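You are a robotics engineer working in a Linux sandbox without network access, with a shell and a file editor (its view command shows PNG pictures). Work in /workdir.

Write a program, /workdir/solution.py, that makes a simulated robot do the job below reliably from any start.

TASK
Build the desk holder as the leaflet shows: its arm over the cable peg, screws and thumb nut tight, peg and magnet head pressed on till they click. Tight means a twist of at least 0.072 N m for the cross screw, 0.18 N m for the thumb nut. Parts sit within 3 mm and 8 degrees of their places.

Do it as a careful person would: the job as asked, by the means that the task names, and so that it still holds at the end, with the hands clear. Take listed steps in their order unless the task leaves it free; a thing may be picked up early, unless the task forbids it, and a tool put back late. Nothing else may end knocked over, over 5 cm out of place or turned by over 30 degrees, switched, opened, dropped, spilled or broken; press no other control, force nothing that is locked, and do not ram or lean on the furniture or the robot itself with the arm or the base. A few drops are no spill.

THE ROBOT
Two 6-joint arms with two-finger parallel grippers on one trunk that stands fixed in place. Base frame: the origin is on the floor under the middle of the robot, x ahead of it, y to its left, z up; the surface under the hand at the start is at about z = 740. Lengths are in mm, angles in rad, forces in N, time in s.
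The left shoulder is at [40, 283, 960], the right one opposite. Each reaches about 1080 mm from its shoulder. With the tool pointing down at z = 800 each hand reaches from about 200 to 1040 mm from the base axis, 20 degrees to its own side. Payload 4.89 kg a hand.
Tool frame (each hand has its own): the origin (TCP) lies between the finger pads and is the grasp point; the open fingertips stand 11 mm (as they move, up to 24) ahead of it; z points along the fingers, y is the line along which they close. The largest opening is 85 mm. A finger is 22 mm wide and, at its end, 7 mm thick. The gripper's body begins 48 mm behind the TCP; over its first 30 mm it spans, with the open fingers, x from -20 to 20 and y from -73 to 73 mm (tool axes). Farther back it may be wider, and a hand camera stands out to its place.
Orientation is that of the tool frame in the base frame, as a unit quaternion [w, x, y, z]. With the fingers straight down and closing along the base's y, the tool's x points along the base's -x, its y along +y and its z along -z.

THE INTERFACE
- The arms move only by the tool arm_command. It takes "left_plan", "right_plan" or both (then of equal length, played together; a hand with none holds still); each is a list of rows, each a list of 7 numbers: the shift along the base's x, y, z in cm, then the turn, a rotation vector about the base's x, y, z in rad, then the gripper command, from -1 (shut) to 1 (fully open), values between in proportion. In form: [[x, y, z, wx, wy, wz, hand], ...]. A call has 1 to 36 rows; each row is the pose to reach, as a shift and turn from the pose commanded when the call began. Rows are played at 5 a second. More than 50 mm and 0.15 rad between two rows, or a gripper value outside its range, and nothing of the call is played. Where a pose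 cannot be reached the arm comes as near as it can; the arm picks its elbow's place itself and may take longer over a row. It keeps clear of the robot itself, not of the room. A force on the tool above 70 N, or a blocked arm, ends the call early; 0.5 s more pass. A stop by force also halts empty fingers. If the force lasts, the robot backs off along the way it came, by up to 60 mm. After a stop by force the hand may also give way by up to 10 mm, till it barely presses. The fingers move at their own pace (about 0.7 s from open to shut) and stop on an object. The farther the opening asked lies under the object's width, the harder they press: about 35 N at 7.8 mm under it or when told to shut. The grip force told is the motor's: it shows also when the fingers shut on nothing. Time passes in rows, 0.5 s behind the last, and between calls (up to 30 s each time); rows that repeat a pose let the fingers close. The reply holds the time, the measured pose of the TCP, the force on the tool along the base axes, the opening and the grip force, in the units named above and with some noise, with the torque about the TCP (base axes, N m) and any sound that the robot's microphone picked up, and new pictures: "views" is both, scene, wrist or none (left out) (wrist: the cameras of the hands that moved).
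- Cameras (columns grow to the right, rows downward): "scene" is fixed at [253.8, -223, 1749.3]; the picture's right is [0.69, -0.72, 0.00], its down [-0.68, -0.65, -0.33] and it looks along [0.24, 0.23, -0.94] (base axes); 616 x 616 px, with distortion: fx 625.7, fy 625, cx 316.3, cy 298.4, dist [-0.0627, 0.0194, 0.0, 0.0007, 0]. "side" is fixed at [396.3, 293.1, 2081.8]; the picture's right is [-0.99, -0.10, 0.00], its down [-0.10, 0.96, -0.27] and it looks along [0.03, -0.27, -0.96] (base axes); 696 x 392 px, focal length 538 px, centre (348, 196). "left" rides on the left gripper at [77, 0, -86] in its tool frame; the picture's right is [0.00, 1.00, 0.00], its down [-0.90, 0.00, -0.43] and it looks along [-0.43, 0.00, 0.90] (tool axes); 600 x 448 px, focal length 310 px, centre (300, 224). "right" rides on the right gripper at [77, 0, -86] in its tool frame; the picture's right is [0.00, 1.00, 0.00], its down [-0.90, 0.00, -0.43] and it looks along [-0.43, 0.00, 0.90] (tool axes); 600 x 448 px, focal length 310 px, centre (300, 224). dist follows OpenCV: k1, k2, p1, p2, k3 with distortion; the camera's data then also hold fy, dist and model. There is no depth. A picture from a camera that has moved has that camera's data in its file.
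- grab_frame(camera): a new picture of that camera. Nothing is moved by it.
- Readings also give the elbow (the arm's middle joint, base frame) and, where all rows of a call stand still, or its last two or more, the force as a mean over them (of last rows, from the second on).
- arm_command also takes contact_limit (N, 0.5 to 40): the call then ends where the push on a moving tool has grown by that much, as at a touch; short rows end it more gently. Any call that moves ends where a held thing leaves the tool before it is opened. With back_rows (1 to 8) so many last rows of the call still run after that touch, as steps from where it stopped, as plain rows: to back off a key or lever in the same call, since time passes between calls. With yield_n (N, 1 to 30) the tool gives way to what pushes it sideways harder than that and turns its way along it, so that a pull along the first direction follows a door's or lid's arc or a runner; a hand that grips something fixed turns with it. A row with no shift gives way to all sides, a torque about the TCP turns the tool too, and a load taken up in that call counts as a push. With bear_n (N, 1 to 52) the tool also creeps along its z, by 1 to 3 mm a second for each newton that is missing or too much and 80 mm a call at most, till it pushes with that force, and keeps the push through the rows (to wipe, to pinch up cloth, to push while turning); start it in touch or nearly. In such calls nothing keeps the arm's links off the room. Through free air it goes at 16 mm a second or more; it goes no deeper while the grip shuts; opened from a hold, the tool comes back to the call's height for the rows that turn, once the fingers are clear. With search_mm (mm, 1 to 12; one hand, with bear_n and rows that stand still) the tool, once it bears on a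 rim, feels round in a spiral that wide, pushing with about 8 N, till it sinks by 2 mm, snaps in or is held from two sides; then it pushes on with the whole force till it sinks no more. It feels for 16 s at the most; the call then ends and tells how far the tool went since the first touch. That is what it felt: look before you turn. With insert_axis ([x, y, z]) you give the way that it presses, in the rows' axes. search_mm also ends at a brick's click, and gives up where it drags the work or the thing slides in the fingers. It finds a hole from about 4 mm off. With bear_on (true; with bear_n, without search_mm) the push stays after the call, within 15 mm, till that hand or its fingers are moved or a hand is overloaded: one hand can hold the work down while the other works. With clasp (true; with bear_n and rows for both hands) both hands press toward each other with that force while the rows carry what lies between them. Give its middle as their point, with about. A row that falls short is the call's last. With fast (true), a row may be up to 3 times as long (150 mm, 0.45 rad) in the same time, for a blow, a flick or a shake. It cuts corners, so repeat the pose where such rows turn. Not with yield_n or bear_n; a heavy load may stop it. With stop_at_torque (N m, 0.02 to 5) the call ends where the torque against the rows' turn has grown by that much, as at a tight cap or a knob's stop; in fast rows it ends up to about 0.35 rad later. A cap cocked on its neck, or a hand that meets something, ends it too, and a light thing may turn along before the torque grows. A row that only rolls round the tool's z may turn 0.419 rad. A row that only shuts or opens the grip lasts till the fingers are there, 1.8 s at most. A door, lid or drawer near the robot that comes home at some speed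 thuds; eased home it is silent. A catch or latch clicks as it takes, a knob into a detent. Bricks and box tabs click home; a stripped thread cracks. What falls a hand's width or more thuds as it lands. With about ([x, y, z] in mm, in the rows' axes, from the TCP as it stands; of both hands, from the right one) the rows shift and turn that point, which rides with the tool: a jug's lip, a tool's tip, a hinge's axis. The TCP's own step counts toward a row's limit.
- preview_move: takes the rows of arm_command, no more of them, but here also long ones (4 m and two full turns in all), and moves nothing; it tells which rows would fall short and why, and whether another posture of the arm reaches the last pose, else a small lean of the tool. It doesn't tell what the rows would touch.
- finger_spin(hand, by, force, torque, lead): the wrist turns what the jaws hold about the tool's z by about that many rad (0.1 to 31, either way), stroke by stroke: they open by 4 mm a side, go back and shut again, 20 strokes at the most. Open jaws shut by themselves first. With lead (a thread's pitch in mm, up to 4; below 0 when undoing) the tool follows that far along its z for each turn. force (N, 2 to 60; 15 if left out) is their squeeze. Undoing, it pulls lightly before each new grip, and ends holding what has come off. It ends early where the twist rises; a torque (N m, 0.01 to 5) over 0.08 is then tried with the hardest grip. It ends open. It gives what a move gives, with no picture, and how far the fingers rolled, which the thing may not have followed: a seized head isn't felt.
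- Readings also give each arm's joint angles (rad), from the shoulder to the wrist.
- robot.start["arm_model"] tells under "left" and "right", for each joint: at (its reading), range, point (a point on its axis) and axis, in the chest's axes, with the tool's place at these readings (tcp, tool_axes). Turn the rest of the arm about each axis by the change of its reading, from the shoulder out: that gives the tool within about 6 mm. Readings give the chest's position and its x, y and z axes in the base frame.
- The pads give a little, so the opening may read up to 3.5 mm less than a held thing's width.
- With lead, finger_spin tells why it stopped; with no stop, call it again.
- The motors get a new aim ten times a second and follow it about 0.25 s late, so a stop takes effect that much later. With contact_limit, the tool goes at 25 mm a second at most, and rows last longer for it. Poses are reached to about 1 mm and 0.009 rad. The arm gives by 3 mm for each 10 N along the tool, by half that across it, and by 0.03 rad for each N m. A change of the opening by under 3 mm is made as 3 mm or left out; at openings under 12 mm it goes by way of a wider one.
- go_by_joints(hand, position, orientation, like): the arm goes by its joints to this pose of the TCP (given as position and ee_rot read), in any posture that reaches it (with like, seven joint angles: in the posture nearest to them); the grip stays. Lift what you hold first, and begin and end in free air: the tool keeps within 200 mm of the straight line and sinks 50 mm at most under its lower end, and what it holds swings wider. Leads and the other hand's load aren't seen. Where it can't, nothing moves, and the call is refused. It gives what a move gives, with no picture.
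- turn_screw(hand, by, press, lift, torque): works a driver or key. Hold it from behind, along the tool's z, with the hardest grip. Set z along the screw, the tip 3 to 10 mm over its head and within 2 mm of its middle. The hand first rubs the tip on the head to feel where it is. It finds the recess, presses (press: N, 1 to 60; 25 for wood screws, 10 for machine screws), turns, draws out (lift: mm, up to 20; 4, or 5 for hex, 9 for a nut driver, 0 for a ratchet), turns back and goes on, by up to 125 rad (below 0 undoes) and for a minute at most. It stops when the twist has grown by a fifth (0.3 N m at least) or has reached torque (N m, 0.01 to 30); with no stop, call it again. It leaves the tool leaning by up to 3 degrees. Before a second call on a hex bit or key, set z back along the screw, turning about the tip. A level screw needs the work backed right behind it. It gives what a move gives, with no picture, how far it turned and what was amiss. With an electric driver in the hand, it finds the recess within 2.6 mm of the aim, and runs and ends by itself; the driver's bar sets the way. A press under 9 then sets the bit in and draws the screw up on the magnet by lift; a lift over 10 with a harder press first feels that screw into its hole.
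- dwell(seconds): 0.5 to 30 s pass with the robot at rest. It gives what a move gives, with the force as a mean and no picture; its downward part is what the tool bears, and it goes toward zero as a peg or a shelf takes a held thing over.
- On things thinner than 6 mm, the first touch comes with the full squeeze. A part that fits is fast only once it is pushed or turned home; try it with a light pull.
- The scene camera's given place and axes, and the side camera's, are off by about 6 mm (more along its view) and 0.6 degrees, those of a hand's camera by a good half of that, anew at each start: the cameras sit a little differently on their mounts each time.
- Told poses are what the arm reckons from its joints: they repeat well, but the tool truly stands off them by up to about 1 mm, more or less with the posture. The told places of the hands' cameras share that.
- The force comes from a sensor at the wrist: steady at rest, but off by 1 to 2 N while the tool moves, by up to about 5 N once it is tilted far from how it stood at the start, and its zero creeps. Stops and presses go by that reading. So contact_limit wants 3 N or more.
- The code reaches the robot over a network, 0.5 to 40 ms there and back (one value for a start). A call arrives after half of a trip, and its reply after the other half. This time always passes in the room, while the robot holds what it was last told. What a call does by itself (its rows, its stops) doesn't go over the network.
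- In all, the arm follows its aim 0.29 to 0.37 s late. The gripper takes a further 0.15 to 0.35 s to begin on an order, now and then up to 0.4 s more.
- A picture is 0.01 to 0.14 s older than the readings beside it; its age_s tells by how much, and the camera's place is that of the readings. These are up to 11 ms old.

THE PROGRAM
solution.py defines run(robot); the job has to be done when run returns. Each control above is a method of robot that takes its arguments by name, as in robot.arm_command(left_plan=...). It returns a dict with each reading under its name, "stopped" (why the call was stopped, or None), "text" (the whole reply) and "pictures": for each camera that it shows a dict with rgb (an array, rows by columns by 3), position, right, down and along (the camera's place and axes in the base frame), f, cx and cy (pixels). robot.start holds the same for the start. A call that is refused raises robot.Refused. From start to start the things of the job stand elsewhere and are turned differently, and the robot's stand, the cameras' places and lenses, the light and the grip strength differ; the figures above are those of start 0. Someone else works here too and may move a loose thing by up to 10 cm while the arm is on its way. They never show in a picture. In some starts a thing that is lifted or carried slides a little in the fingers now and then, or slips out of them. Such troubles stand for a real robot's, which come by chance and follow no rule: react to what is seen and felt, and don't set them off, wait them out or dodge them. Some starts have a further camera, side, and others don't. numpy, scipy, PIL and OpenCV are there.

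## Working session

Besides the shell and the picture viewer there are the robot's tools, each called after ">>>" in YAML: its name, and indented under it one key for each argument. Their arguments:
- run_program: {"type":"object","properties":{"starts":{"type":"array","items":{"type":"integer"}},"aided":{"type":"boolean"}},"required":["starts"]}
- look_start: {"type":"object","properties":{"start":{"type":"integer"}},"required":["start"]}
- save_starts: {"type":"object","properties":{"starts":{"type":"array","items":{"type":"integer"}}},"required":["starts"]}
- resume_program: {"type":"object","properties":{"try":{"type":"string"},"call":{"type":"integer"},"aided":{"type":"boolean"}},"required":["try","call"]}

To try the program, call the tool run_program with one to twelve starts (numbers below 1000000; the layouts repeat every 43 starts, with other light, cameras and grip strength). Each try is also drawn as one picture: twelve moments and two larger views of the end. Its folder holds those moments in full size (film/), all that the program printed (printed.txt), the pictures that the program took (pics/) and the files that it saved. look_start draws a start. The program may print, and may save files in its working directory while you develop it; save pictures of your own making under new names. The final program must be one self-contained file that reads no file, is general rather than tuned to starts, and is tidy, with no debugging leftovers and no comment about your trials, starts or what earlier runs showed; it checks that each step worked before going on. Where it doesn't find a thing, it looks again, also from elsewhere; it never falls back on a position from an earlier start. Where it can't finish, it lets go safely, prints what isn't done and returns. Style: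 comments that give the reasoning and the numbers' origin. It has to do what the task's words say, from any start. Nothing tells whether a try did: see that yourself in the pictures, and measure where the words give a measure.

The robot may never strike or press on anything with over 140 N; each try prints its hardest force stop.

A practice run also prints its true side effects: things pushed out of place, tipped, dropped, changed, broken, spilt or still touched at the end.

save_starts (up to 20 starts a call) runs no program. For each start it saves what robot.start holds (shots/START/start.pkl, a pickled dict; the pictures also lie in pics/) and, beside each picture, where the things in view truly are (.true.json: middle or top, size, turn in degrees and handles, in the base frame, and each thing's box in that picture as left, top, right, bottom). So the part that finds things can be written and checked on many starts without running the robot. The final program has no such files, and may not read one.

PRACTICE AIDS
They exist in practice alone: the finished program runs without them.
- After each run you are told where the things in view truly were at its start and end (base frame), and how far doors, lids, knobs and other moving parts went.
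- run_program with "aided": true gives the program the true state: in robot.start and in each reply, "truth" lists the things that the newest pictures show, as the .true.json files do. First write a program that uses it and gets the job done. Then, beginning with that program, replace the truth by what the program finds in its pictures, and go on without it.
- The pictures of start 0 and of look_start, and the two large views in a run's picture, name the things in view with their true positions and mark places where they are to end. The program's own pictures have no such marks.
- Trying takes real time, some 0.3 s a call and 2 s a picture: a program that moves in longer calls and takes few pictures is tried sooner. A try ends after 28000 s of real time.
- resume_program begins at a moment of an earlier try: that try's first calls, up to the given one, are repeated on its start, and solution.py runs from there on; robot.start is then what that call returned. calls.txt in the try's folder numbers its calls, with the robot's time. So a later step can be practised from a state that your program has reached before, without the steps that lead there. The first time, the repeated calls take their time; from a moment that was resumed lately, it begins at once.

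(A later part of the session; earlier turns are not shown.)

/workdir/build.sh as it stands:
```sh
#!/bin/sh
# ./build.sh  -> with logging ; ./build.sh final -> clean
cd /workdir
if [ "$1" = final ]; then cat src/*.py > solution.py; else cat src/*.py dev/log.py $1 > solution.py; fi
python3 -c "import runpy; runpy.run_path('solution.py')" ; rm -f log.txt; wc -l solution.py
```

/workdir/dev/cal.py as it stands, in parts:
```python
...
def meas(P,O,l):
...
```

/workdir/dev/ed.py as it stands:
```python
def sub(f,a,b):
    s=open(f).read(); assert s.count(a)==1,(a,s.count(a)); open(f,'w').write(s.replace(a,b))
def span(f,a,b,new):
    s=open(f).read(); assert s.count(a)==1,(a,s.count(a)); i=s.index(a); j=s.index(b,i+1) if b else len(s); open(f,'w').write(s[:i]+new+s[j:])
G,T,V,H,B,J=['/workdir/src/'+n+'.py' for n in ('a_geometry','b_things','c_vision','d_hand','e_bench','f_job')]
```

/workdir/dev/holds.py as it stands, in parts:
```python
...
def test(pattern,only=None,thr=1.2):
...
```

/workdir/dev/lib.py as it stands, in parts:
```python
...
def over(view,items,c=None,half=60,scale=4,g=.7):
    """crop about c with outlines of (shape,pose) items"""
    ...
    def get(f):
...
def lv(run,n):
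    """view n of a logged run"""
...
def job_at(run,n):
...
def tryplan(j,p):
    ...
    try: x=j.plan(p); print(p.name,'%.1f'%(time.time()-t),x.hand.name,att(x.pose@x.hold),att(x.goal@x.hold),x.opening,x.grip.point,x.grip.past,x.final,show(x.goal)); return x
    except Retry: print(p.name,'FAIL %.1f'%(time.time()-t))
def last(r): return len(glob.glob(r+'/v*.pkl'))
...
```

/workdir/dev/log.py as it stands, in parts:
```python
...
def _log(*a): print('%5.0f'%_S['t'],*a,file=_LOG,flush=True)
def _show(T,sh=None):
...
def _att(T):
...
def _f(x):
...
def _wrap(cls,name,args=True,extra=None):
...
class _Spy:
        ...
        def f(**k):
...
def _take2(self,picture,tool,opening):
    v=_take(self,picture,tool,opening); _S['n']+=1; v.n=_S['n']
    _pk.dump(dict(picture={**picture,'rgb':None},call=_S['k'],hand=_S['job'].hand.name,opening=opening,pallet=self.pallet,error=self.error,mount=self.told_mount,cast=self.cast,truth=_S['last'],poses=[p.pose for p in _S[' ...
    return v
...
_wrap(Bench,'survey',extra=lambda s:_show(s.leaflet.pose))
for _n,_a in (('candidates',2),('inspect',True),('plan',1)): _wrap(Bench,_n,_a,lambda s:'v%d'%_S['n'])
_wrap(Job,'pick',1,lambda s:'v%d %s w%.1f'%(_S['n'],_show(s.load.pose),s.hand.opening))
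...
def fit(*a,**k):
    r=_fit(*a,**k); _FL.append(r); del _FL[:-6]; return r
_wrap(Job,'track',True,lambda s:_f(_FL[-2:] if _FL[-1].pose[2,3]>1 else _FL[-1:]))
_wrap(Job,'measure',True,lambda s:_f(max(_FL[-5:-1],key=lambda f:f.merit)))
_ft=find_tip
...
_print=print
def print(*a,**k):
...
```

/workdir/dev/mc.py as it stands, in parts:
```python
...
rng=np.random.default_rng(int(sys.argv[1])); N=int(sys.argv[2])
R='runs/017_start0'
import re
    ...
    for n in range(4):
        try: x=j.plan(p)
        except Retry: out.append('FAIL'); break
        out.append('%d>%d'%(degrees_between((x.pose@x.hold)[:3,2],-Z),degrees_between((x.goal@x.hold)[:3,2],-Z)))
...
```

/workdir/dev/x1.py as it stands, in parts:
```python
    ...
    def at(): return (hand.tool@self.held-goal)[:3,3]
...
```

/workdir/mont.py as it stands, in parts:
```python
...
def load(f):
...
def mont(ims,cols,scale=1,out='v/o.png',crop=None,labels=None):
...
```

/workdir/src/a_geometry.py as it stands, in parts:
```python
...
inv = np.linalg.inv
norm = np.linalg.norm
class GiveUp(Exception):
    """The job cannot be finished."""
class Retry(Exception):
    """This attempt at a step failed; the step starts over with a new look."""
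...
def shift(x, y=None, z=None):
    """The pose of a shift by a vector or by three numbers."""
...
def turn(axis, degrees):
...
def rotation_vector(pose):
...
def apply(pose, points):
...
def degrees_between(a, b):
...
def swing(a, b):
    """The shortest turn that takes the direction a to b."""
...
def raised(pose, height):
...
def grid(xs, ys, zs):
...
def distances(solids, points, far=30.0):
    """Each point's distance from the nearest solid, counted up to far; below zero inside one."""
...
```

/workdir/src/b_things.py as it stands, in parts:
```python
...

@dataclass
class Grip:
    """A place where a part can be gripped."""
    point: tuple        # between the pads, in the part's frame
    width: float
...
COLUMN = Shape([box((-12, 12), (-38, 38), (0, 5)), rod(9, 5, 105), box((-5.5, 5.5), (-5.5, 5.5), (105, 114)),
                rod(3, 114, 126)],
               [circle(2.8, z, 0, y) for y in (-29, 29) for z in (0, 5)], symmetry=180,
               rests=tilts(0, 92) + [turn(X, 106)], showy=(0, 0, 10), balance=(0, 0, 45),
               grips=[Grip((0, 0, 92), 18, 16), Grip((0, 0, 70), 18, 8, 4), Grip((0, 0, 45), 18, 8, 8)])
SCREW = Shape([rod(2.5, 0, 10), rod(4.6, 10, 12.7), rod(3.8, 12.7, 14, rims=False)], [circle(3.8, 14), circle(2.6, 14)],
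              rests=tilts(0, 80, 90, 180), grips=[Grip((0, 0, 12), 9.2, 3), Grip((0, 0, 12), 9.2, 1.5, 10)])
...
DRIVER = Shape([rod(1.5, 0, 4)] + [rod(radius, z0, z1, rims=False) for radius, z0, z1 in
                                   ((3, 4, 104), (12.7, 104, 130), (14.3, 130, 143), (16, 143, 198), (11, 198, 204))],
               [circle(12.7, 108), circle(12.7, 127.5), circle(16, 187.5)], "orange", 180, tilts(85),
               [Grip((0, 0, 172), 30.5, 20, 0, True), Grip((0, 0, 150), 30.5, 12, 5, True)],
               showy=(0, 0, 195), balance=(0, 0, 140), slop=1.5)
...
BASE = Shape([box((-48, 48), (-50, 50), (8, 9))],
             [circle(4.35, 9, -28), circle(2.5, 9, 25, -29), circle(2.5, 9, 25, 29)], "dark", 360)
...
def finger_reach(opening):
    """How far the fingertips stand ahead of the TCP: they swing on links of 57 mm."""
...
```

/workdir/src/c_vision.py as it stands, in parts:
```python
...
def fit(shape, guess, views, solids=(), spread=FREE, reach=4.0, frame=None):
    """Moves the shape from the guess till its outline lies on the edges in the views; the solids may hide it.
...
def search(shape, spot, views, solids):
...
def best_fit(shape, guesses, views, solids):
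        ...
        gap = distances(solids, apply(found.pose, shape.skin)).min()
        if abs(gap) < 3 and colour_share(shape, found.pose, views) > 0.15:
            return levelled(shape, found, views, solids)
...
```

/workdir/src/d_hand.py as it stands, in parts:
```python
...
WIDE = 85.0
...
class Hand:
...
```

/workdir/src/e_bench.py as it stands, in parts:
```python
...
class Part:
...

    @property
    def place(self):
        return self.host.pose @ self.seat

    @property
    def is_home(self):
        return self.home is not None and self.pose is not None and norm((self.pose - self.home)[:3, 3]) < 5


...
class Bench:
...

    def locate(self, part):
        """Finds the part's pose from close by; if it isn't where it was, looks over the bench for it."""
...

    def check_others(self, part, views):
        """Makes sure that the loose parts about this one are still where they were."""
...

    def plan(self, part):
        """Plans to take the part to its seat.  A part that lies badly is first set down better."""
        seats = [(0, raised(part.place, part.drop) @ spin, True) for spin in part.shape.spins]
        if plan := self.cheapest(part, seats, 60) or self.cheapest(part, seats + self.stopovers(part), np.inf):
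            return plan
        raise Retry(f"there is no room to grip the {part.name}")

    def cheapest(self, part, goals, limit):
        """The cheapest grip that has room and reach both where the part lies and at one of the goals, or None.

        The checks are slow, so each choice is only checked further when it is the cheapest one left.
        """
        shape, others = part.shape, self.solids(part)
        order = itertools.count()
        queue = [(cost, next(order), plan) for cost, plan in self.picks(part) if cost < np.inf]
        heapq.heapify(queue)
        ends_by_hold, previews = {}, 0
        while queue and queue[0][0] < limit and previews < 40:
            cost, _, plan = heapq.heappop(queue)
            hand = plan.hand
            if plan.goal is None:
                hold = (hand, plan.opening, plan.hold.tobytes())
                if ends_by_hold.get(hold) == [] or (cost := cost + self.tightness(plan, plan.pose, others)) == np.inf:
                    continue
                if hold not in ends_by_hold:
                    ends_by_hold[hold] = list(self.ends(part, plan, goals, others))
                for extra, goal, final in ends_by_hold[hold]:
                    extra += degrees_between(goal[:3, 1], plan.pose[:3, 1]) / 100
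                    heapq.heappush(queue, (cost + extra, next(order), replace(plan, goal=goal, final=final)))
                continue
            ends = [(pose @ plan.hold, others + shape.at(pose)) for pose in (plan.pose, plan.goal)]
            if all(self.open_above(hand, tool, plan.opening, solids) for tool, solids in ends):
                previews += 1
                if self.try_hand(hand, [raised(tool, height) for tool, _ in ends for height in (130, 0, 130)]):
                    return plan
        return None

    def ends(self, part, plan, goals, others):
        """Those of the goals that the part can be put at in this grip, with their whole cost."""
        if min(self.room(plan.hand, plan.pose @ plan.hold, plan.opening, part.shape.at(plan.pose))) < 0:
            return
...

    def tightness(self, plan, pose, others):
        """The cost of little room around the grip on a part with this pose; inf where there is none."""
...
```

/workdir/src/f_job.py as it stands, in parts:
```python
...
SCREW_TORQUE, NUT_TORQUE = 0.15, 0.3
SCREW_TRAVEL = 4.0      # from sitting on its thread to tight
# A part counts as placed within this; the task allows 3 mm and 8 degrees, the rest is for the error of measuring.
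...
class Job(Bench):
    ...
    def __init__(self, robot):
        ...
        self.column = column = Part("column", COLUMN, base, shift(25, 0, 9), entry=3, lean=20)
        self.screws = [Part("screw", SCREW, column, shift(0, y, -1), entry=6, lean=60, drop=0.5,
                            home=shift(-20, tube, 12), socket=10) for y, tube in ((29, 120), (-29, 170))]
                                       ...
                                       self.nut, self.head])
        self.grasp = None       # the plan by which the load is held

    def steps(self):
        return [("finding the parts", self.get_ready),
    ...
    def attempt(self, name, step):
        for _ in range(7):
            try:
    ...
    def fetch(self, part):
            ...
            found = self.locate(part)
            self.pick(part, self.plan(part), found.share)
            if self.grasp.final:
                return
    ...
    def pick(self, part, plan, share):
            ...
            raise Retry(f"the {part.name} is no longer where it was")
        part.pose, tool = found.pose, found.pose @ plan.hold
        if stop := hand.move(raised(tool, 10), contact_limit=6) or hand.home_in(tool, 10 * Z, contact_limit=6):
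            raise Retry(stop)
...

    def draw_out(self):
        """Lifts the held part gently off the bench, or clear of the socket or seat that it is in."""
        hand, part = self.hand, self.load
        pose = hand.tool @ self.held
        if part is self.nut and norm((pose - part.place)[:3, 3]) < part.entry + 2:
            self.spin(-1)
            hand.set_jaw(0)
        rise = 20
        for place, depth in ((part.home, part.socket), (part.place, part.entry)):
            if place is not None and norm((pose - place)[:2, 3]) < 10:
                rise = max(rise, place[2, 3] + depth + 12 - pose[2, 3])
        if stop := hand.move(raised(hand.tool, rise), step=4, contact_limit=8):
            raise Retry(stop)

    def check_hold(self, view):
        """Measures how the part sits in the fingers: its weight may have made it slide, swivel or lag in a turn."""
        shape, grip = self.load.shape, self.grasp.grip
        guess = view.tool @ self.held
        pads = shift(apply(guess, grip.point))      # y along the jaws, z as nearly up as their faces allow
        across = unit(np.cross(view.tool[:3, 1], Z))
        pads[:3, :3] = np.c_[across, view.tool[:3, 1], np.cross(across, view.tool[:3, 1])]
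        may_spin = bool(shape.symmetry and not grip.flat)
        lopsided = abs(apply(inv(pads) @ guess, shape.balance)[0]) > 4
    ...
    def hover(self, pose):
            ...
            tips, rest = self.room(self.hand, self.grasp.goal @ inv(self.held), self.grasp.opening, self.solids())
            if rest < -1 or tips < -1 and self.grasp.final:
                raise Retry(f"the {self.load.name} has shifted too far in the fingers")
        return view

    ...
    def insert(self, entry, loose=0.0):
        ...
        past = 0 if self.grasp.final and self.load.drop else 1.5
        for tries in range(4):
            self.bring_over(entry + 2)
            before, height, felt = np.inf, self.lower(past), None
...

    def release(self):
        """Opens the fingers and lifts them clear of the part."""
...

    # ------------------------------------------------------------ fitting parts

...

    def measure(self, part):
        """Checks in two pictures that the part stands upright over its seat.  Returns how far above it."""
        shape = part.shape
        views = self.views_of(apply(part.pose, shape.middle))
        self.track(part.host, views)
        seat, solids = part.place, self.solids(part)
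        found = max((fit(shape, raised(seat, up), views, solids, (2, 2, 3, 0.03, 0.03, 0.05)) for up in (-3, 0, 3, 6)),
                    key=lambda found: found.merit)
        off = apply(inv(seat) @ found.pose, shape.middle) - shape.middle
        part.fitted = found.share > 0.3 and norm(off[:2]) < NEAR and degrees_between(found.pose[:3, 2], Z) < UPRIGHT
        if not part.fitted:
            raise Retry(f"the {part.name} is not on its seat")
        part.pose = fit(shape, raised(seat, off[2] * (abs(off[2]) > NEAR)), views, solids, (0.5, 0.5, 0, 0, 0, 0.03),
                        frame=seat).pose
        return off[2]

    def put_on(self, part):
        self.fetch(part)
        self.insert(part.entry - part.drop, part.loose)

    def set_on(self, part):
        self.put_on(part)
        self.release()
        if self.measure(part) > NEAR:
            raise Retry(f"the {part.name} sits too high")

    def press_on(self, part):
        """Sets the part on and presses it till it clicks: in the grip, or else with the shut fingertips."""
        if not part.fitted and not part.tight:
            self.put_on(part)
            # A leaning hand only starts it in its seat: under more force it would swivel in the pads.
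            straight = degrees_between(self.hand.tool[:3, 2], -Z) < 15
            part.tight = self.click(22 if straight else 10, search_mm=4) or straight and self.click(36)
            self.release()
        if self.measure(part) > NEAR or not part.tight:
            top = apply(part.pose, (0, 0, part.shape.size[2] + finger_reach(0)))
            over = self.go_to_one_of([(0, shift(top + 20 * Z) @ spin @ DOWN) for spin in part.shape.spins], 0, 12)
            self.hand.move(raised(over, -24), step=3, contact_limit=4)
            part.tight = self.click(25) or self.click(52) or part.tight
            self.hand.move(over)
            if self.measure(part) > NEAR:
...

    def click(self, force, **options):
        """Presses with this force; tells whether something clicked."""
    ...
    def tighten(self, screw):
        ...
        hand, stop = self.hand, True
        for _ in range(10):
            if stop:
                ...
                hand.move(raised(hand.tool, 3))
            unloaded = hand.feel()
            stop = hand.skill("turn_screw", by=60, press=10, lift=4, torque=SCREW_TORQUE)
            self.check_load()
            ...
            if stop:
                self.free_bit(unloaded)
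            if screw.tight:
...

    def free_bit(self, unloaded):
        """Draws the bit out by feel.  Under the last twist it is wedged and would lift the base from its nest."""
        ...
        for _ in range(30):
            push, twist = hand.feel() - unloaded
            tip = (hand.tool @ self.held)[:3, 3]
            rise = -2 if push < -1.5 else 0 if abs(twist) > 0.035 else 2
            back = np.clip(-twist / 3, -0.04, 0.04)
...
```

```bash
cd /workdir && cat > dev/meas.py <<'E'
import re
def measures(pattern,name):
    for r in sorted(glob.glob(pattern)):
        vs=None
        for l in open(r+'/log.txt'):
            if m:=re.search(r'track .*\[v(\d+) v(\d+)\]',l): vs=int(m[1]),int(m[2])
            elif m:=re.search(r'measure \[%s\] -> (\S+) fit\((\S+) (\S+)'%name,l): yield r,vs,float(m[1]),float(m[3])
E
cat > /tmp/t.py <<'E'
exec(open('dev/lib.py').read()); exec(open('dev/meas.py').read())
ims=[]
for r,vs,h,y in measures('runs/01[4-8]*','screw'):
    j,v2=job_at(r,vs[1]); views=[lv(r,vs[0]),v2]; s=j.screws[int(y<0)]; j.column.fitted=True
    j.track(j.column,views); seat=s.place; solids=j.solids(s)
    ts=[t for v in views for t in v.d['truth'] if t['name'].endswith('screw') and norm(apply(inv(v2.camera.pallet),t['centre'])-seat[:3,3])<15]
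    fs=[fit(SCREW,raised(seat,up),views,solids,(.2,.2,.5,0,0,0),2.5) for up in (-4,0,4)]
    print(r[5:],vs[1],h,[(t['centre'][2]-767,t['tilt']) for t in ts[:1]],' '.join('%.1f:%.2f'%(f.pose[2,3]-8,f.share) for f in fs))
    if abs(h-(ts[0]['centre'][2]-767))>2.4 and len(ims)<12: ims+=[over(v,[(SCREW,seat)],None,25,5) for v in views]
mont(ims,6)
E
python3 /tmp/t.py
```

```text
015_start10 31 0.38 [(0.0, 0)] -4.2:0.27 0.2:0.56 3.4:0.32
015_start10 37 0.42 [(0.0, 0)] -3.7:0.32 0.4:0.52 3.5:0.36
015_start3 27 -0.2 [(0.0, 0)] -4.1:0.31 -0.2:0.49 3.7:0.22
015_start3 33 -0.25 [(0.0, 0)] -3.9:0.40 -0.3:0.58 3.4:0.39
015_start4 38 0.48 [(0.0, 0)] -3.8:0.29 0.3:0.52 4.2:0.18
015_start4 44 0.04 [(0.0, 0)] -3.8:0.36 0.1:0.54 3.5:0.38
015_start7 31 -0.46 [(0.0, 0)] -4.0:0.29 0.0:0.48 4.0:0.19
015_start7 37 -0.28 [(0.0, 0)] -3.7:0.40 0.0:0.58 3.4:0.40
016_start10 31 -0.11 [(0.0, 0)] -4.0:0.33 0.2:0.59 3.4:0.34
016_start10 37 1.63 [(0.0, 0)] -4.0:0.29 0.6:0.52 3.4:0.34
016_start10 52 1.28 [(-3.0, 4)] -4.1:0.29 0.5:0.25 3.6:0.36
016_start10 54 -3.81 [(2.0, 4)] -3.6:0.25 -0.2:0.20 4.0:0.17
016_start10 77 1.83 [(-3.0, 4)] -4.2:0.26 0.9:0.42 3.2:0.35
016_start10 79 -1.97 [(2.0, 4)] -4.2:0.24 -0.3:0.25 4.5:0.19
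016_start10 91 -2.6 [(-3.0, 4)] -4.2:0.29 0.6:0.41 4.2:0.24
016_start10 93 0.37 [(2.0, 4)] -4.3:0.25 -0.3:0.32 3.8:0.19
016_start11 42 1.19 [(0.0, 0)] -4.1:0.37 -0.0:0.58 3.5:0.37
016_start11 49 1.24 [(0.0, 0)] -4.0:0.38 -0.2:0.56 3.6:0.42
016_start11 63 3.74 [(2.0, 5)] -4.0:0.25 0.2:0.36 4.2:0.44
016_start11 65 5.23 [(5.0, 5)] -4.1:0.21 -0.0:0.17 4.0:0.28
016_start11 75 -2.9 [(-3.0, 4)] -3.8:0.54 -0.7:0.45 3.9:0.22
016_start11 77 1.75 [(2.0, 4)] -3.7:0.34 0.2:0.39 3.9:0.46
016_start11 98 -2.62 [(-3.0, 4)] -4.0:0.50 -0.6:0.41 4.1:0.22
016_start11 100 2.09 [(2.0, 4)] -3.7:0.35 0.6:0.50 3.5:0.51
016_start11 109 -1.88 [(-3.0, 4)] -3.7:0.49 -0.8:0.40 4.2:0.20
016_start11 111 1.04 [(2.0, 4)] -3.8:0.36 0.7:0.45 3.4:0.49
016_start11 120 -2.53 [(-3.0, 4)] -3.6:0.56 -0.5:0.46 3.3:0.29
016_start11 122 2.04 [(2.0, 4)] -3.8:0.35 0.4:0.49 3.6:0.49
016_start22 40 0.55 [(0.0, 0)] -3.7:0.32 0.3:0.49 3.7:0.24
016_start22 46 -0.39 [(0.0, 0)] -3.9:0.31 0.1:0.54 3.6:0.37
016_start22 64 1.79 [(2.0, 5)] -3.8:0.26 0.9:0.54 3.2:0.52
016_start22 66 5.61 [(6.0, 5)] -4.1:0.22 -0.5:0.21 4.0:0.24
017_start0 33 1.82 [(0.0, 0)] -3.9:0.33 0.5:0.57 3.4:0.39
017_start0 39 -0.9 [(0.0, 0)] -3.7:0.47 -0.1:0.56 3.5:0.49
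017_start0 51 -3.96 [(-4.0, 0)] -3.9:0.61 0.2:0.30 3.8:0.14
017_start0 53 -3.49 [(-4.0, 0)] -3.8:0.59 0.2:0.33 3.7:0.13
017_start1 31 0.06 [(0.0, 0)] -4.2:0.26 0.1:0.49 4.1:0.28
```

View /workdir/v/o.png

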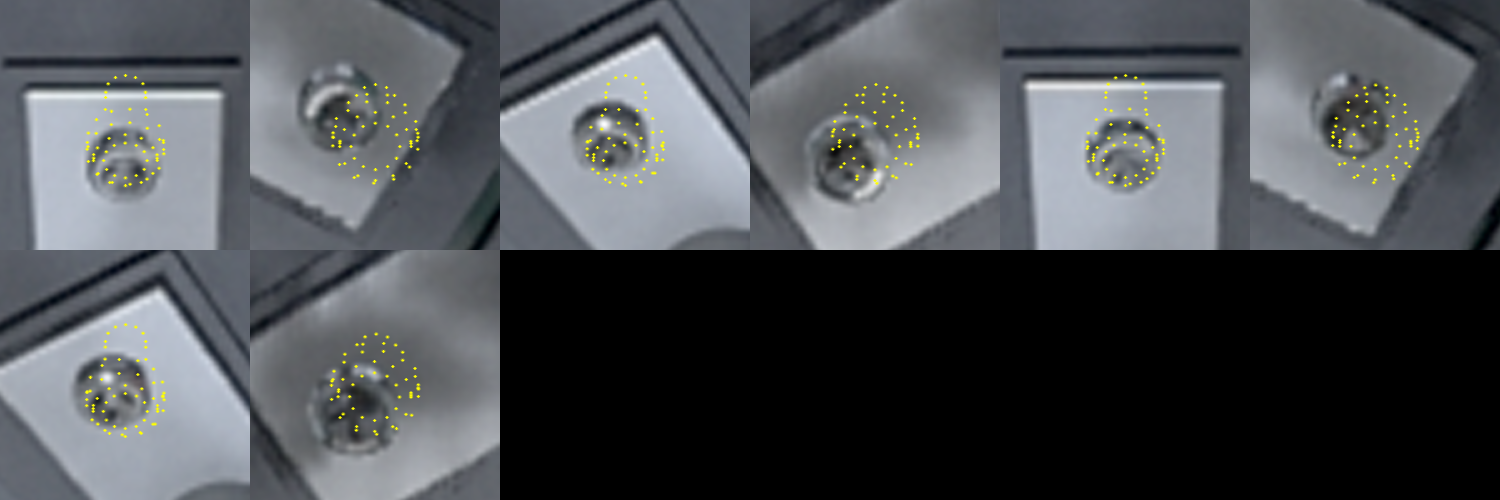

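```bash
cd /workdir && cat > /tmp/t.py <<'E'
exec(open('/workdir/dev/ed.py').read())
sub(J,"entry=6, lean=60, drop=0.5,","entry=6, lean=60, drop=2.5,")
span(B,'''    def plan(self, part):''','''    def tightness(''','''    def plan(self, part):
        """Plans to take the part to its seat, or first to set it down better.  None if there is no way to grip it."""
        others = self.solids(part)
        seats = [(0, raised(part.place, part.drop) @ spin, True) for spin in part.shape.spins]
        for plan in itertools.islice(self.ranked_plans(part, seats + self.stopovers(part), others), 400):
            ends = [(pose @ plan.hold, others + part.shape.at(pose)) for pose in (plan.pose, plan.goal)]
            if (all(self.open_above(plan.hand, tool, plan.opening, solids) for tool, solids in ends)
                    and self.try_hand(plan.hand, [raised(tool, up) for tool, _ in ends for up in (130, 0, 130)])):
                return plan
        return None

    def ranked_plans(self, part, goals, others):
        """The pairs of a grip and a goal that have room at both ends, the cheapest first.

        The check for room is slow, so a pair is only checked once the rest of its cost has its turn.
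        """
        picks = [(cost, plan) for cost, plan in self.picks(part) if cost < np.inf]
        if not picks:
            return
        pick_costs, holds, poses = map(np.array, zip(*((cost, plan.hold, plan.pose) for cost, plan in picks)))
        goal_costs, places, finals = map(np.array, zip(*goals))
        slants = degrees_between(holds[:, :3, 2], -places[:, 2, :3].T)
        turns = degrees_between(poses[:, :3, 1], places[:, :3, 1].T)
        costs = pick_costs[:, None] + goal_costs + lean_cost(slants) + turns / 100
        pairs = np.argwhere(slants < np.where(finals, part.lean + 1, 68))
        pairs = pairs[costs[tuple(pairs.T)].argsort()].tolist()
        at_pick, at_goal, ready = {}, {}, []
        for pair in pairs + [None]:
            while ready and (pair is None or ready[0][0] <= costs[pair[0], pair[1]]):
                _, pick, goal = heapq.heappop(ready)
                yield replace(picks[pick][1], goal=places[goal], final=finals[goal])
            if pair is None:
                return
            pick, goal = pair
            plan = picks[pick][1]
            key = plan.hand, plan.opening, plan.hold.tobytes(), goal
            if pick not in at_pick and at_goal.get(key) != np.inf:
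                at_pick[pick] = self.tightness(plan, plan.pose, others)
                if at_pick[pick] < np.inf and min(self.room(plan.hand, plan.pose @ plan.hold, plan.opening,
                                                            part.shape.at(plan.pose))) < 0:
                    at_pick[pick] = np.inf
            if key not in at_goal and at_pick[pick] < np.inf:
                strain = plan.hand.posture(places[goal] @ plan.hold).strain
                at_goal[key] = strain + (strain < np.inf and self.tightness(plan, places[goal], others))
            if (cost := costs[pick, goal] + at_pick.get(pick, 0) + at_goal.get(key, 0)) < np.inf:
                heapq.heappush(ready, (cost, pick, goal))

''')
span(B,'''    def locate(self, part):''','''    def check_others(''','''    def leads(self, part):
        """The poses at which the part may be, the likeliest first.  As they run out, it looks for more."""
        for bearing in (None, 0, 60, -60):
            if bearing is not None:
                part.pose = None
                self.survey(bearing)
            poses, part.leads = [part.pose] + part.leads, []
            yield from (pose for pose in poses if pose is not None)
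            if bearing is not None:
                # On the grey base a part's colour may not stand out, so it is sought all over it.
                part.pose = None
                views = self.views_of(apply(self.base.pose, BASE.middle), (250, 250))
                spots = apply(self.base.pose, grid(range(-60, 61, 20), range(-60, 61, 20), [14]))
                yield from (found.pose for found in self.candidates(part, views, spots)[:2])

    def locate(self, part):
        """Finds the part's pose from close by and returns the fit."""
        for part.pose in self.leads(part):
            if found := self.inspect(part):
                part.pose = found.pose
                return found
        part.pose = None
        raise GiveUp(f"the {part.name} was not found")

    def inspect(self, part):
        """Looks closely at the place where the part is thought to be.  Returns its fit, or None."""
        shape = part.shape
        views = self.views_of(apply(part.pose, shape.middle), np.add((240, 160), shape.size[2] / 2))
        self.check_others(part, views)
        solids = self.solids(part)
        if part.is_over(part.home):
            rock = 0.03 if shape is DRIVER else 0       # the driver leans in its bore, on its tip
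            play = 0.2 if shape in (DRIVER, SCREW) else 3
            found = fit(shape, part.home, views, solids, (play, play, 0, rock, rock, 0.05), frame=part.home)
            if found.share > 0.4:
                return found
        fits = [best_fit(shape, [part.pose] + search(shape, apply(part.pose, shape.showy), views, solids), views, solids)]
        if part.is_over(part.place):
            # It may have come to rest anywhere on the way down to its seat.
            fits += [fit(shape, raised(part.place, up) @ turn(Z, spin), views, solids, (2, 2, 3, 0.1, 0.1, 0.2))
                     for up in np.arange(0, part.entry + 3, 5) for spin in range(0, shape.symmetry or 1, 12)]
        return max((found for found in fits if found and found.share > 0.45), key=lambda f: f.merit, default=None)

''')
span(B,'''    @property
    def is_home(self):''','''

@dataclass
class Plan''','''    @property
    def is_home(self):
        return self.is_over(self.home) and norm((self.pose - self.home)[:3, 3]) < 5

    def is_over(self, place):
        """Whether it is thought to be at this place or straight above it."""
        return place is not None and self.pose is not None and norm((self.pose - place)[:2, 3]) < 10
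''')
sub(V,'''        if abs(gap) < 3 and colour_share(shape, found.pose, views) > 0.15:''','''        apart = distances(solids, apply(found.pose, [shape.middle]))[0] > 0
        if abs(gap) < 3 and apart and colour_share(shape, found.pose, views) > 0.15:''')
# ---- job
sub(J,'''            self.pick(part, self.plan(part), found.share)
''','''            if not (plan := self.plan(part)):
                raise Retry(f"there is no room to grip the {part.name}")
            self.pick(part, plan, found.share)
''')
sub(J,'''        part.pose, tool = found.pose, found.pose @ plan.hold
''','''        part.pose, tool, self.unloaded = found.pose, found.pose @ plan.hold, hand.feel()
''')
span(J,'''    def draw_out(self):''','''    def check_hold(''','''    def draw_out(self):
        """Lifts the held part gently off the bench, or clear of the socket or seat that it is in."""
        hand, part = self.hand, self.load
        start, pose = hand.tool, hand.tool @ self.held
        if norm((pose - part.place)[:3, 3]) < min(part.entry + 2, 12):
            if part is self.nut:
                self.spin(-1)
                hand.set_jaw(0)
            # The base stands loose in its nest, so a part that has caught in its seat would carry it off.
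            hand.move(raised(hand.tool, 4), step=2)
            if (hand.feel() - self.unloaded)[0] < -PULL:
                hand.move(start, step=2)
                self.release()
                raise Retry(f"the {part.name} has already caught in its seat")
        rise = 20
        for place, depth in ((part.home, part.socket), (part.place, part.entry)):
            if place is not None and norm((pose - place)[:2, 3]) < 10:
                rise = max(rise, place[2, 3] + depth + 12 - pose[2, 3])
        if stop := hand.move(raised(hand.tool, rise), step=4, contact_limit=8):
            raise Retry(stop)

''')
sub(J,'''SCREW_TRAVEL = 4.0 ''','''PULL = 1.5              # N: more than any part weighs, less than it takes to tip the base
SCREW_TRAVEL = 4.0 ''')
sub(J,'''        self.grasp = None       # the plan by which the load is held
''','''        self.grasp = None       # the plan by which the load is held
        self.unloaded = None    # what the hand felt when it last touched nothing
''')
sub(J,'''            if rest < -1 or tips < -1 and self.grasp.final:
                raise Retry(f"the {self.load.name} has shifted too far in the fingers")
        return view''','''            # The column's pocket is too shallow to be told from its rim, once the grip is known less exactly.
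            if rest < -1 or self.grasp.final and (tips < -1 or self.load is self.column):
                raise Retry(f"the {self.load.name} has shifted in the fingers")
        self.unloaded = self.hand.feel()
        return view''')
span(J,'''        for tries in range(4):
            self.bring_over(entry + 2)''','''    def release(self)''','''        due = loose + min(0.4 * entry, 1.7)     # heights are felt to about 1.2 mm
        for tries in range(3):
            if tries:
                self.draw_out()
            self.bring_over(entry + 2)
            before, height, caught = np.inf, self.lower(past), True
            while caught and due < height < before - 1:
                self.hand.press(9, rows=3, search_mm=4)
                caught = "it sank" in self.hand.reply["text"]
                self.check_load()
                before, height = height, self.lower(past)
                caught = caught or height < before - 2
            # A part that is caught from all sides but seems high may have slid down unseen; a look will tell.
            if caught and height <= (loose + 6 if tries else due):
                return
        raise Retry(f"the {self.load.name} would not go in")

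''')
span(J,'''        pose = hand.tool @ self.held
        on_mat = raised(''','''    # ------------------------------------------------------------ fitting parts''','''        taken_from, part.pose = part.pose, hand.tool @ self.held
        if hand.opening < 2:
            part.pose, self.load = next((place for place in (taken_from, part.place) if part.is_over(place)), None), None
            return
        pose = shift(-apply(part.pose, part.shape.middle)) @ part.pose
        places, pose = [shift(place) for place in self.free_places(part, 6)], raised(pose, -apply(pose, part.shape.skin)[:, 2].min())
        if part.socket and degrees_between(pose[:3, 2], Z) < 30:
            places, pose = [part.home], swing(pose[:3, 2], Z) @ shift(-pose[:3, 3]) @ pose
        solids = self.solids()

        def cost(tool):
            room = min(self.room(hand, tool, self.grasp.opening, solids)[1], 8)
            return self.effort(hand, tool) - 5 * room + norm((tool - hand.tool)[:2, 3]) / 100

        tools = sorted((place @ turn(Z, spin) @ pose @ inv(self.held) for place in places for spin in range(0, 360, 30)), key=cost)
        tool = next((tool for tool in tools if hand.reaches([raised(tool, 130), tool])), tools[0])
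        self.grasp.goal, self.grasp.final = tool @ self.held, False
        self.draw_out()
        self.set_down()

''')
span(J,'''    def measure(self, part):''','''    def click(self''','''    def measure(self, part):
        """How far the part stands above its seat, by two pictures; inf unless it is upright and straight over it."""
        if not part.is_over(part.place):
            return np.inf
        shape = part.shape
        views = self.views_of(apply(part.pose, shape.middle))
        self.track(part.host, views)
        seat, solids = part.place, self.solids(part)
        on_axis, anywhere = (max((fit(shape, raised(seat, up), views, solids, spread) for up in (-4, 0, 3, 6)), key=lambda f: f.merit)
                             for spread in ((0.2, 0.2, 1, 0.005, 0.005, 0.05), (2, 2, 3, 0.03, 0.03, 0.05)))
        found = anywhere if anywhere.share > on_axis.share + 0.06 else on_axis
        off = apply(inv(seat) @ found.pose, shape.middle) - shape.middle
        askew = np.degrees(norm(rotation_vector(inv(seat) @ found.pose)[:3 if shape.symmetry else 2]))
        part.fitted = found.share > 0.35 and norm(off[:2]) < NEAR and askew < UPRIGHT
        if not part.fitted:
            return np.inf
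        part.pose = fit(shape, raised(seat, off[2] * (abs(off[2]) > NEAR)), views, solids, (0.5, 0.5, 0, 0, 0, 0.03),
                        frame=seat).pose
        return off[2]

    def put_on(self, part):
        self.fetch(part)
        self.insert(part.entry - part.drop, part.loose)

    def set_on(self, part):
        if self.measure(part) > NEAR:
            self.put_on(part)
            self.release()
            if self.measure(part) > NEAR:
                raise Retry(f"the {part.name} is not on its seat")

    def press_on(self, part):
        """Sets the part on and presses it till it clicks: in the grip, or else with the shut fingertips."""
        if (height := self.measure(part)) == np.inf:
            self.put_on(part)
            # A leaning hand only starts it in its seat: under more force it would swivel in the pads.
            straight = degrees_between(self.hand.tool[:3, 2], -Z) < 15
            part.tight = self.click(22 if straight else 10, search_mm=4) or straight and self.click(36)
            self.release()
            height = self.measure(part)
        if part.fitted and (height > NEAR or not part.tight):
            top = apply(part.pose, (0, 0, part.shape.size[2] + finger_reach(0)))
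            over = self.go_to_one_of([(0, shift(top + 20 * Z) @ spin @ DOWN) for spin in part.shape.spins], 0, 12)
            self.hand.move(raised(over, -24), step=3, contact_limit=4)
            part.tight = self.click(25) or self.click(52) or part.tight
            self.hand.move(over)
            height = self.measure(part)
        if height > NEAR:
            raise Retry(f"the {part.name} did not go home")

''')
sub(J,'''            unloaded = hand.feel()
            stop = hand.skill''','''            self.unloaded = hand.feel()
            stop = hand.skill''')
sub(J,"self.free_bit(unloaded)","self.free_bit()")
sub(J,"def free_bit(self, unloaded):","def free_bit(self):")
sub(J,"push, twist = hand.feel() - unloaded","push, twist = hand.feel() - self.unloaded")
sub(J,"push < -1.5","push < -PULL")
sub('dev/mc.py',"""        try: x=j.plan(p)
        except Retry: out""","""        if not (x:=j.plan(p)): out""")
sub('dev/lib.py',"except Retry: print(p.name","except AttributeError: print(p.name")
exec(open('dev/lib.py').read())
j,v=job_at('runs/017_start2',25); tryplan(j,j.screws[0]); tryplan(j,j.screws[1])
j,v=job_at('runs/017_start0',55); tryplan(j,j.cover)
j,v=job_at('runs/017_start6',31); tryplan(j,j.peg)
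j.peg.pose=shift(-100,0,0)@j.peg.pose; tryplan(j,j.peg)
import cProfile; cProfile.run('tryplan(j,j.peg)','/tmp/p'); import pstats; pstats.Stats('/tmp/p').sort_stats('cumtime').print_stats(12)
E
python3 /tmp/t.py | cut -c1-150 | grep -v "^$"
```

```text
screw 4.1 right [-13 127 44 lean -18 18 spin 45] [67 38 42 lean -24 6 spin 75] 23.2 (0, 0, 12) 3 True (64.7 29.3 10.5 t0 y75)
screw 3.7 right [-25 162 44 lean 22 -13 spin 60] [60 -37 42 lean 22 -12 spin 60] 23.2 (0, 0, 12) 3 True (64.9 -28.7 10.5 t0 y60)
foot cover 4.5 right [-145 -37 28 lean 3 -18 spin 11] [65 -45 36 lean 18 -0 spin 90] 49 (-33, 0, 9) 2.5 True (65.6 0.3 9.0 t0 y90)
cable peg FAIL 4.4
cable peg 2.8 left [-54 -105 34 lean -1 26 spin 3] [-144 -110 22 lean 0 -65 spin 0] 34 (0, 0, 18) 1.5 False (-120.0 -110.0 0.0 t0 y0)
cable peg 3.5 left [-54 -105 34 lean -1 26 spin 3] [-144 -110 22 lean 0 -65 spin 0] 34 (0, 0, 18) 1.5 False (-120.0 -110.0 0.0 t0 y0)
Sun Jan  3 08:08:39 2027    /tmp/p
         2736160 function calls (2736158 primitive calls) in 3.499 seconds
   Ordered by: cumulative time
   List reduced from 206 to 12 due to restriction <12>
   ncalls  tottime  percall  cumtime  percall filename:lineno(function)
        1    0.000    0.000    3.512    3.512 {built-in method builtins.exec}
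        1    0.000    0.000    3.512    3.512 <string>:1(<module>)
        1    0.000    0.000    3.512    3.512 <string>:53(tryplan)
        1    0.008    0.008    3.511    3.511 <string>:1236(plan)
        2    0.067    0.033    3.474    1.737 <string>:1247(ranked_plans)
     2107    0.037    0.000    2.677    0.001 <string>:959(room)
     1962    0.005    0.000    2.622    0.001 <string>:1283(tightness)
     8430    0.116    0.000    2.161    0.000 <string>:178(distances)
    16860    1.347    0.000    1.645    0.000 <string>:182(table)
     4930    0.146    0.000    0.889    0.000 <string>:779(posture)
     4897    0.031    0.000    0.421    0.000 <string>:1183(picks)
```

```bash
cd /workdir && cat > /tmp/t.py <<'E'
exec(open('/workdir/dev/ed.py').read())
sub(J,"(loose + 6 if tries else due)","(loose + min(0.6 * entry, 6) if tries else due)")
sub(J,"for _ in range(7):","for _ in range(10):")
sub('dev/log.py',"_wrap(Job,'measure',True,lambda s:_f(max(_FL[-5:-1],key=lambda f:f.merit)))","""_me=Job.measure
def _me2(self,p):
    n=_S['n']; r=_me(self,p)
    if _S['n']>n: F=_FL[-9:-1] if r<99 else _FL[-8:]; _log('measure [%s] -> %.2f'%(p.name,r),_f([max(F[:4],key=lambda f:f.merit),max(F[4:],key=lambda f:f.merit)]),'v%d'%_S['n'],_tr(p))
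    return r
Job.measure=_me2
def _tr(p):
    P=inv(_S['job'].hand.camera.pallet)
    return 'true'+''.join('(%.0f %.0f %.0f t%d)'%(*apply(P,t['centre']),t['tilt']) for t in _S['seen'] or [] if t['name'].endswith(p.name))
_in=Bench.inspect
def _in2(self,p):
    r=_in(self,p); _log('inspect [%s] ->'%p.name,r and 'mid%s s%.2f'%(_show(r.pose,p.shape),r.share),'v%d'%_S['n'],_tr(p)); return r
Bench.inspect=_in2""")
sub('dev/log.py',"('inspect',True),","")
sub('dev/log.py',"del _FL[:-6]","del _FL[:-12]")
sub('dev/log.py',"_S['n']+=1; v.n=_S['n']","_S['n']+=1; v.n=_S['n']; _S['seen']=_S['last']")
sub('dev/log.py',"('candidates',2)","('candidates',1)")
E
python3 /tmp/t.py
cat > dev/inj.py <<'E'

_rng=np.random.default_rng(int(_time.time()*1e6)%999999); _done=set()
_tv=Bench.travel
def _tv2(self,target):
    p=self.load
    if p is None or p in _done or p.name not in _INJ: return _tv(self,target)
    _done.add(p); hand=self.hand
    def play(poses,**o):
        del hand.play
        k=int(_rng.integers(0,max(len(poses)-2,1)))
        if k>24: hand.play(poses[:k-8]); poses=poses[k-8:]; k=8
        poses=(poses+poses[-1:]*6)[:k+6]; rows=hand.rows(poses)
        for r in rows[k:]: r[6]=2*(self.grasp.grip.width+8)/WIDE-1
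        hand.read(hand.robot.arm_command(**{hand.name+'_plan':rows})); hand.aim=hand.reached
        if p.shape in (COLUMN,DRIVER): hand.move(raised(hand.tool,60))
        hand.set_jaw(0); _log('INJECT',p.name,_att(hand.tool)); return 'injected'
    hand.play=play
    return _tv(self,target)
Bench.travel=_tv2
_st=Job.steps
def _drv(self):
    self.fetch(self.driver); self.aim_driver()
    self.grasp.goal, self.grasp.final = self.driver.home, False
    self.set_down()
def _st2(self):
    global _INJ
    s=_st(self)
    if _MODE=='A': _INJ=['cable peg','column','screw','screwdriver']; return s[:5]+[('driver',lambda:_drv(self))]
    _INJ=['foot cover','arm','washer','thumb nut','magnet head']; return s[:3]+s[6:]
Job.steps=_st2
def print(*a,**k):
    if 'file' in k: return _print(*a,**k)
    _log('PRINT',*a)
    if 'Starting' not in a[0]: _print(a[0][:100])
E
echo "_MODE='A'" > /tmp/m.py; ./build.sh "dev/inj.py /tmp/m.py"; (OMP_NUM_THREADS=1 python3 dev/mc.py 1 30 > /tmp/mc1.txt 2>&1 &)
```

```text
1837 solution.py
```

>>> run_program:
  starts: [12,13,14,15]
  aided: true

```text
start 12: the program ran to its end; ended at 234 s after 244 calls; force stops 0; side effects: none; picture: runs/019_start12/film.png
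truly, at the start (base frame, mm): flanged column middle [372.0, -58.0, 815.0], turned 69.0 degrees; foot cover middle [308.0, 7.0, 759.0], turned -97.0 degrees; holder arm middle [510.0, -210.0, 773.0], turned -90.0 degrees; nylon washer middle [395.0, -210.0, 762.0], turned -90.0 degrees; cross screw middle [415.0, 90.0, 771.0], turned -90.0 degrees; cross screw middle [415.0, 40.0, 771.0], turned -90.0 degrees; thumb nut middle [296.0, -287.0, 759.0], turned 160.0 degrees; magnet head middle [362.0, -323.0, 761.0], turned 110.0 degrees; cable peg middle [311.0, 124.0, 764.0], turned -17.0 degrees; cross screwdriver middle [453.0, 179.0, 854.0], turned 81.0 degrees; green-sealed box middle [548.0, 385.0, 807.0], turned -90.0 degrees; red-sealed box middle [606.0, 383.0, 807.0], turned -90.0 degrees; desk holder leaflet middle [709.0, -44.0, 873.0], turned -90.0 degrees; blue-sealed box middle [664.0, 385.0, 807.0], turned -90.0 degrees; orange-sealed box middle [722.0, 383.0, 807.0], turned -90.0 degrees; weighted base middle [475.0, -80.0, 758.0], turned -90.0 degrees
truly, at the end (base frame, mm): flanged column middle [418.0, -66.0, 823.0], turned 68.0 degrees; foot cover middle [308.0, 7.0, 759.0], turned -97.0 degrees; holder arm middle [510.0, -210.0, 773.0], turned -90.0 degrees; nylon washer middle [395.0, -210.0, 762.0], turned -90.0 degrees; thumb nut middle [296.0, -287.0, 759.0], turned 160.0 degrees; magnet head middle [362.0, -323.0, 761.0], turned 110.0 degrees; cable peg middle [447.0, -79.0, 766.0], turned -46.0 degrees; desk holder pallet middle [435.0, -80.0, 781.0], turned -90.0 degrees; weighted base middle [475.0, -79.0, 758.0], turned -90.0 degrees
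truly, parts that move: export carton back bottom flap turns from 90 (shut) to 0 (open) degrees: 0 at the start, 0 to 0 on the way, 0 at the end; export carton right bottom flap turns from 90 (shut) to 0 (open) degrees: -0 at the start, -0 to -0 on the way, -0 at the end; export carton left bottom flap turns from 90 (shut) to 0 (open) degrees: 0 at the start, 0 to 0 on the way, 0 at the end; export carton back wall turns from 90 (shut) to 0 (open) degrees: 178 at the start, 178 to 178 on the way, 178 at the end; export carton right wall turns from 90 (shut) to 0 (open) degrees: 2 at the start, 2 to 2 on the way, 2 at the end
Stopped at setting the column in its pocket: it failed each time.  Not done: setting the column in i
The hand could not be taken away.

start 13: the program ran to its end; ended at 657 s after 499 calls; force stops 0; side effects: none; picture: runs/019_start13/film.png
truly, at the start (base frame, mm): flanged column middle [459.0, 184.0, 815.0], turned 8.0 degrees; foot cover middle [392.0, 302.0, 759.0], turned -143.0 degrees; holder arm middle [610.0, -10.0, 773.0], turned -90.0 degrees; nylon washer middle [495.0, -10.0, 762.0], turned -90.0 degrees; cross screw middle [515.0, 290.0, 771.0], turned -90.0 degrees; cross screw middle [515.0, 240.0, 771.0], turned -90.0 degrees; thumb nut middle [674.0, -146.0, 759.0], turned 65.0 degrees; magnet head middle [444.0, -175.0, 761.0], turned -178.0 degrees; cable peg middle [663.0, 159.0, 764.0], turned -25.0 degrees; cross screwdriver middle [553.0, 378.0, 854.0], turned 81.0 degrees; green-sealed box middle [648.0, 585.0, 807.0], turned -90.0 degrees; red-sealed box middle [706.0, 583.0, 807.0], turned -90.0 degrees; weighted base middle [575.0, 120.0, 758.0], turned -90.0 degrees; blue-sealed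 box middle [764.0, 585.0, 807.0], turned -90.0 degrees; desk holder pallet middle [535.0, 120.0, 781.0], turned -90.0 degrees; desk holder leaflet middle [863.0, 146.0, 873.0], turned -83.0 degrees
truly, at the end (base frame, mm): flanged column middle [600.0, 120.0, 824.0], turned 91.0 degrees; foot cover middle [392.0, 302.0, 759.0], turned -143.0 degrees; holder arm middle [610.0, -10.0, 773.0], turned -90.0 degrees; nylon washer middle [495.0, -10.0, 762.0], turned -90.0 degrees; cross screw middle [515.0, 290.0, 771.0], turned -90.0 degrees; cross screw middle [514.0, 240.0, 771.0], turned -88.0 degrees; thumb nut middle [674.0, -146.0, 759.0], turned 65.0 degrees; magnet head middle [444.0, -175.0, 761.0], turned -178.0 degrees; cable peg middle [547.0, 120.0, 766.0], turned 51.0 degrees; green-sealed box middle [648.0, 585.0, 807.0], turned -90.0 degrees; cross screwdriver middle [553.0, 378.0, 854.0], turned 81.0 degrees; red-sealed box middle [706.0, 583.0, 807.0], turned -90.0 degrees; blue-sealed box middle [764.0, 585.0, 807.0], turned -90.0 degrees
truly, parts that move: export carton back bottom flap turns from 90 (shut) to 0 (open) degrees: 0 at the start, 0 to 0 on the way, 0 at the end
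Stopped at setting the first screw in: it failed each time.  Not done: setting the first screw in, s

start 14: the program ran to its end; ended at 496 s after 373 calls; force stops 0; side effects: none; picture: runs/019_start14/film.png
truly, at the start (base frame, mm): flanged column middle [380.0, -79.0, 815.0], turned 26.0 degrees; foot cover middle [384.0, 142.0, 759.0], turned -152.0 degrees; holder arm middle [610.0, -210.0, 773.0], turned -90.0 degrees; nylon washer middle [495.0, -210.0, 762.0], turned -90.0 degrees; cross screw middle [515.0, 90.0, 771.0], turned -90.0 degrees; cross screw middle [515.0, 40.0, 771.0], turned -90.0 degrees; thumb nut middle [439.0, -262.0, 759.0], turned -141.0 degrees; magnet head middle [564.0, -306.0, 761.0], turned -66.0 degrees; cable peg middle [412.0, -348.0, 764.0], turned 59.0 degrees; cross screwdriver middle [553.0, 179.0, 854.0], turned 81.0 degrees; desk holder leaflet middle [831.0, -3.0, 873.0], turned -93.0 degrees; weighted base middle [575.0, -80.0, 758.0], turned -90.0 degrees; desk holder pallet middle [535.0, -80.0, 781.0], turned -90.0 degrees; green-sealed box middle [648.0, 385.0, 807.0], turned -90.0 degrees; red-sealed box middle [706.0, 383.0, 807.0], turned -90.0 degrees; blue-sealed box middle [764.0, 385.0, 807.0], turned -90.0 degrees
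truly, at the end (base frame, mm): flanged column middle [600.0, -80.0, 824.0], turned -90.0 degrees; foot cover middle [384.0, 142.0, 759.0], turned -152.0 degrees; holder arm middle [610.0, -210.0, 773.0], turned -90.0 degrees; nylon washer middle [495.0, -210.0, 762.0], turned -90.0 degrees; cross screw middle [515.0, 90.0, 771.0], turned -90.0 degrees; cross screw middle [577.0, -17.0, 762.0], turned -36.0 degrees; thumb nut middle [439.0, -262.0, 759.0], turned -141.0 degrees; magnet head middle [564.0, -306.0, 761.0], turned -66.0 degrees; cable peg middle [547.0, -80.0, 766.0], turned 95.0 degrees; export carton back bottom flap middle [646.0, 635.0, 751.0], turned to 0.0 degrees (shut 90.0, open 0.0); export carton right bottom flap middle [650.0, 605.0, 744.0], turned to -0.0 degrees (shut 90.0, open 0.0); green-sealed box middle [648.0, 385.0, 807.0], turned -90.0 degrees; export carton front bottom flap middle [646.0, 785.0, 742.0], turned to 0.0 degrees (shut 90.0, open 0.0)
truly, parts that move: export carton back bottom flap turns from 90 (shut) to 0 (open) degrees: 0 at the start, 0 to 0 on the way, 0 at the end; export carton right bottom flap turns from 90 (shut) to 0 (open) degrees: -0 at the start, -0 to -0 on the way, -0 at the end; export carton front bottom flap turns from 90 (shut) to 0 (open) degrees: 0 at the start, 0 to 0 on the way, 0 at the end
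Stopped at setting the first screw in: it failed each time.  Not done: setting the first screw in, s

start 15: the program ran to its end; ended at 446 s after 401 calls; force stops 0; side effects: none; picture: runs/019_start15/film.png
truly, at the start (base frame, mm): flanged column middle [644.0, 43.0, 815.0], turned -108.0 degrees; foot cover middle [441.0, 116.0, 759.0], turned 100.0 degrees; holder arm middle [610.0, -210.0, 773.0], turned -90.0 degrees; nylon washer middle [495.0, -210.0, 762.0], turned -90.0 degrees; cross screw middle [515.0, 90.0, 771.0], turned -90.0 degrees; cross screw middle [515.0, 40.0, 771.0], turned -90.0 degrees; thumb nut middle [393.0, -221.0, 759.0], turned 2.0 degrees; magnet head middle [564.0, -348.0, 761.0], turned -86.0 degrees; cable peg middle [656.0, -252.0, 764.0], turned -104.0 degrees; cross screwdriver middle [553.0, 179.0, 854.0], turned 81.0 degrees; green-sealed box middle [648.0, 385.0, 807.0], turned -90.0 degrees; red-sealed box middle [706.0, 383.0, 807.0], turned -90.0 degrees; blue-sealed box middle [764.0, 385.0, 807.0], turned -90.0 degrees; orange-sealed box middle [822.0, 383.0, 807.0], turned -90.0 degrees; ribbed foam stand middle [735.0, 385.0, 757.0], turned -90.0 degrees; weighted base middle [575.0, -80.0, 758.0], turned -90.0 degrees
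truly, at the end (base frame, mm): flanged column middle [600.0, -80.0, 824.0], turned -90.0 degrees; foot cover middle [441.0, 116.0, 759.0], turned 100.0 degrees; holder arm middle [610.0, -210.0, 773.0], turned -90.0 degrees; nylon washer middle [495.0, -210.0, 762.0], turned -90.0 degrees; cross screw middle [515.0, 90.0, 771.0], turned -90.0 degrees; thumb nut middle [393.0, -221.0, 759.0], turned 2.0 degrees; magnet head middle [564.0, -348.0, 761.0], turned -86.0 degrees; cable peg middle [547.0, -80.0, 766.0], turned -104.0 degrees; export carton back bottom flap middle [646.0, 635.0, 751.0], turned to 0.0 degrees (shut 90.0, open 0.0); export carton front bottom flap middle [646.0, 785.0, 742.0], turned to 0.0 degrees (shut 90.0, open 0.0); green-sealed box middle [648.0, 385.0, 807.0], turned -90.0 degrees
truly, parts that move: export carton back bottom flap turns from 90 (shut) to 0 (open) degrees: 0 at the start, 0 to 0 on the way, 0 at the end; export carton right bottom flap turns from 90 (shut) to 0 (open) degrees: -0 at the start, -0 to -0 on the way, -0 at the end; export carton front bottom flap turns from 90 (shut) to 0 (open) degrees: 0 at the start, 0 to 0 on the way, 0 at the end
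Stopped at setting the first screw in: the screw was not found.  Not done: setting the first screw i
```

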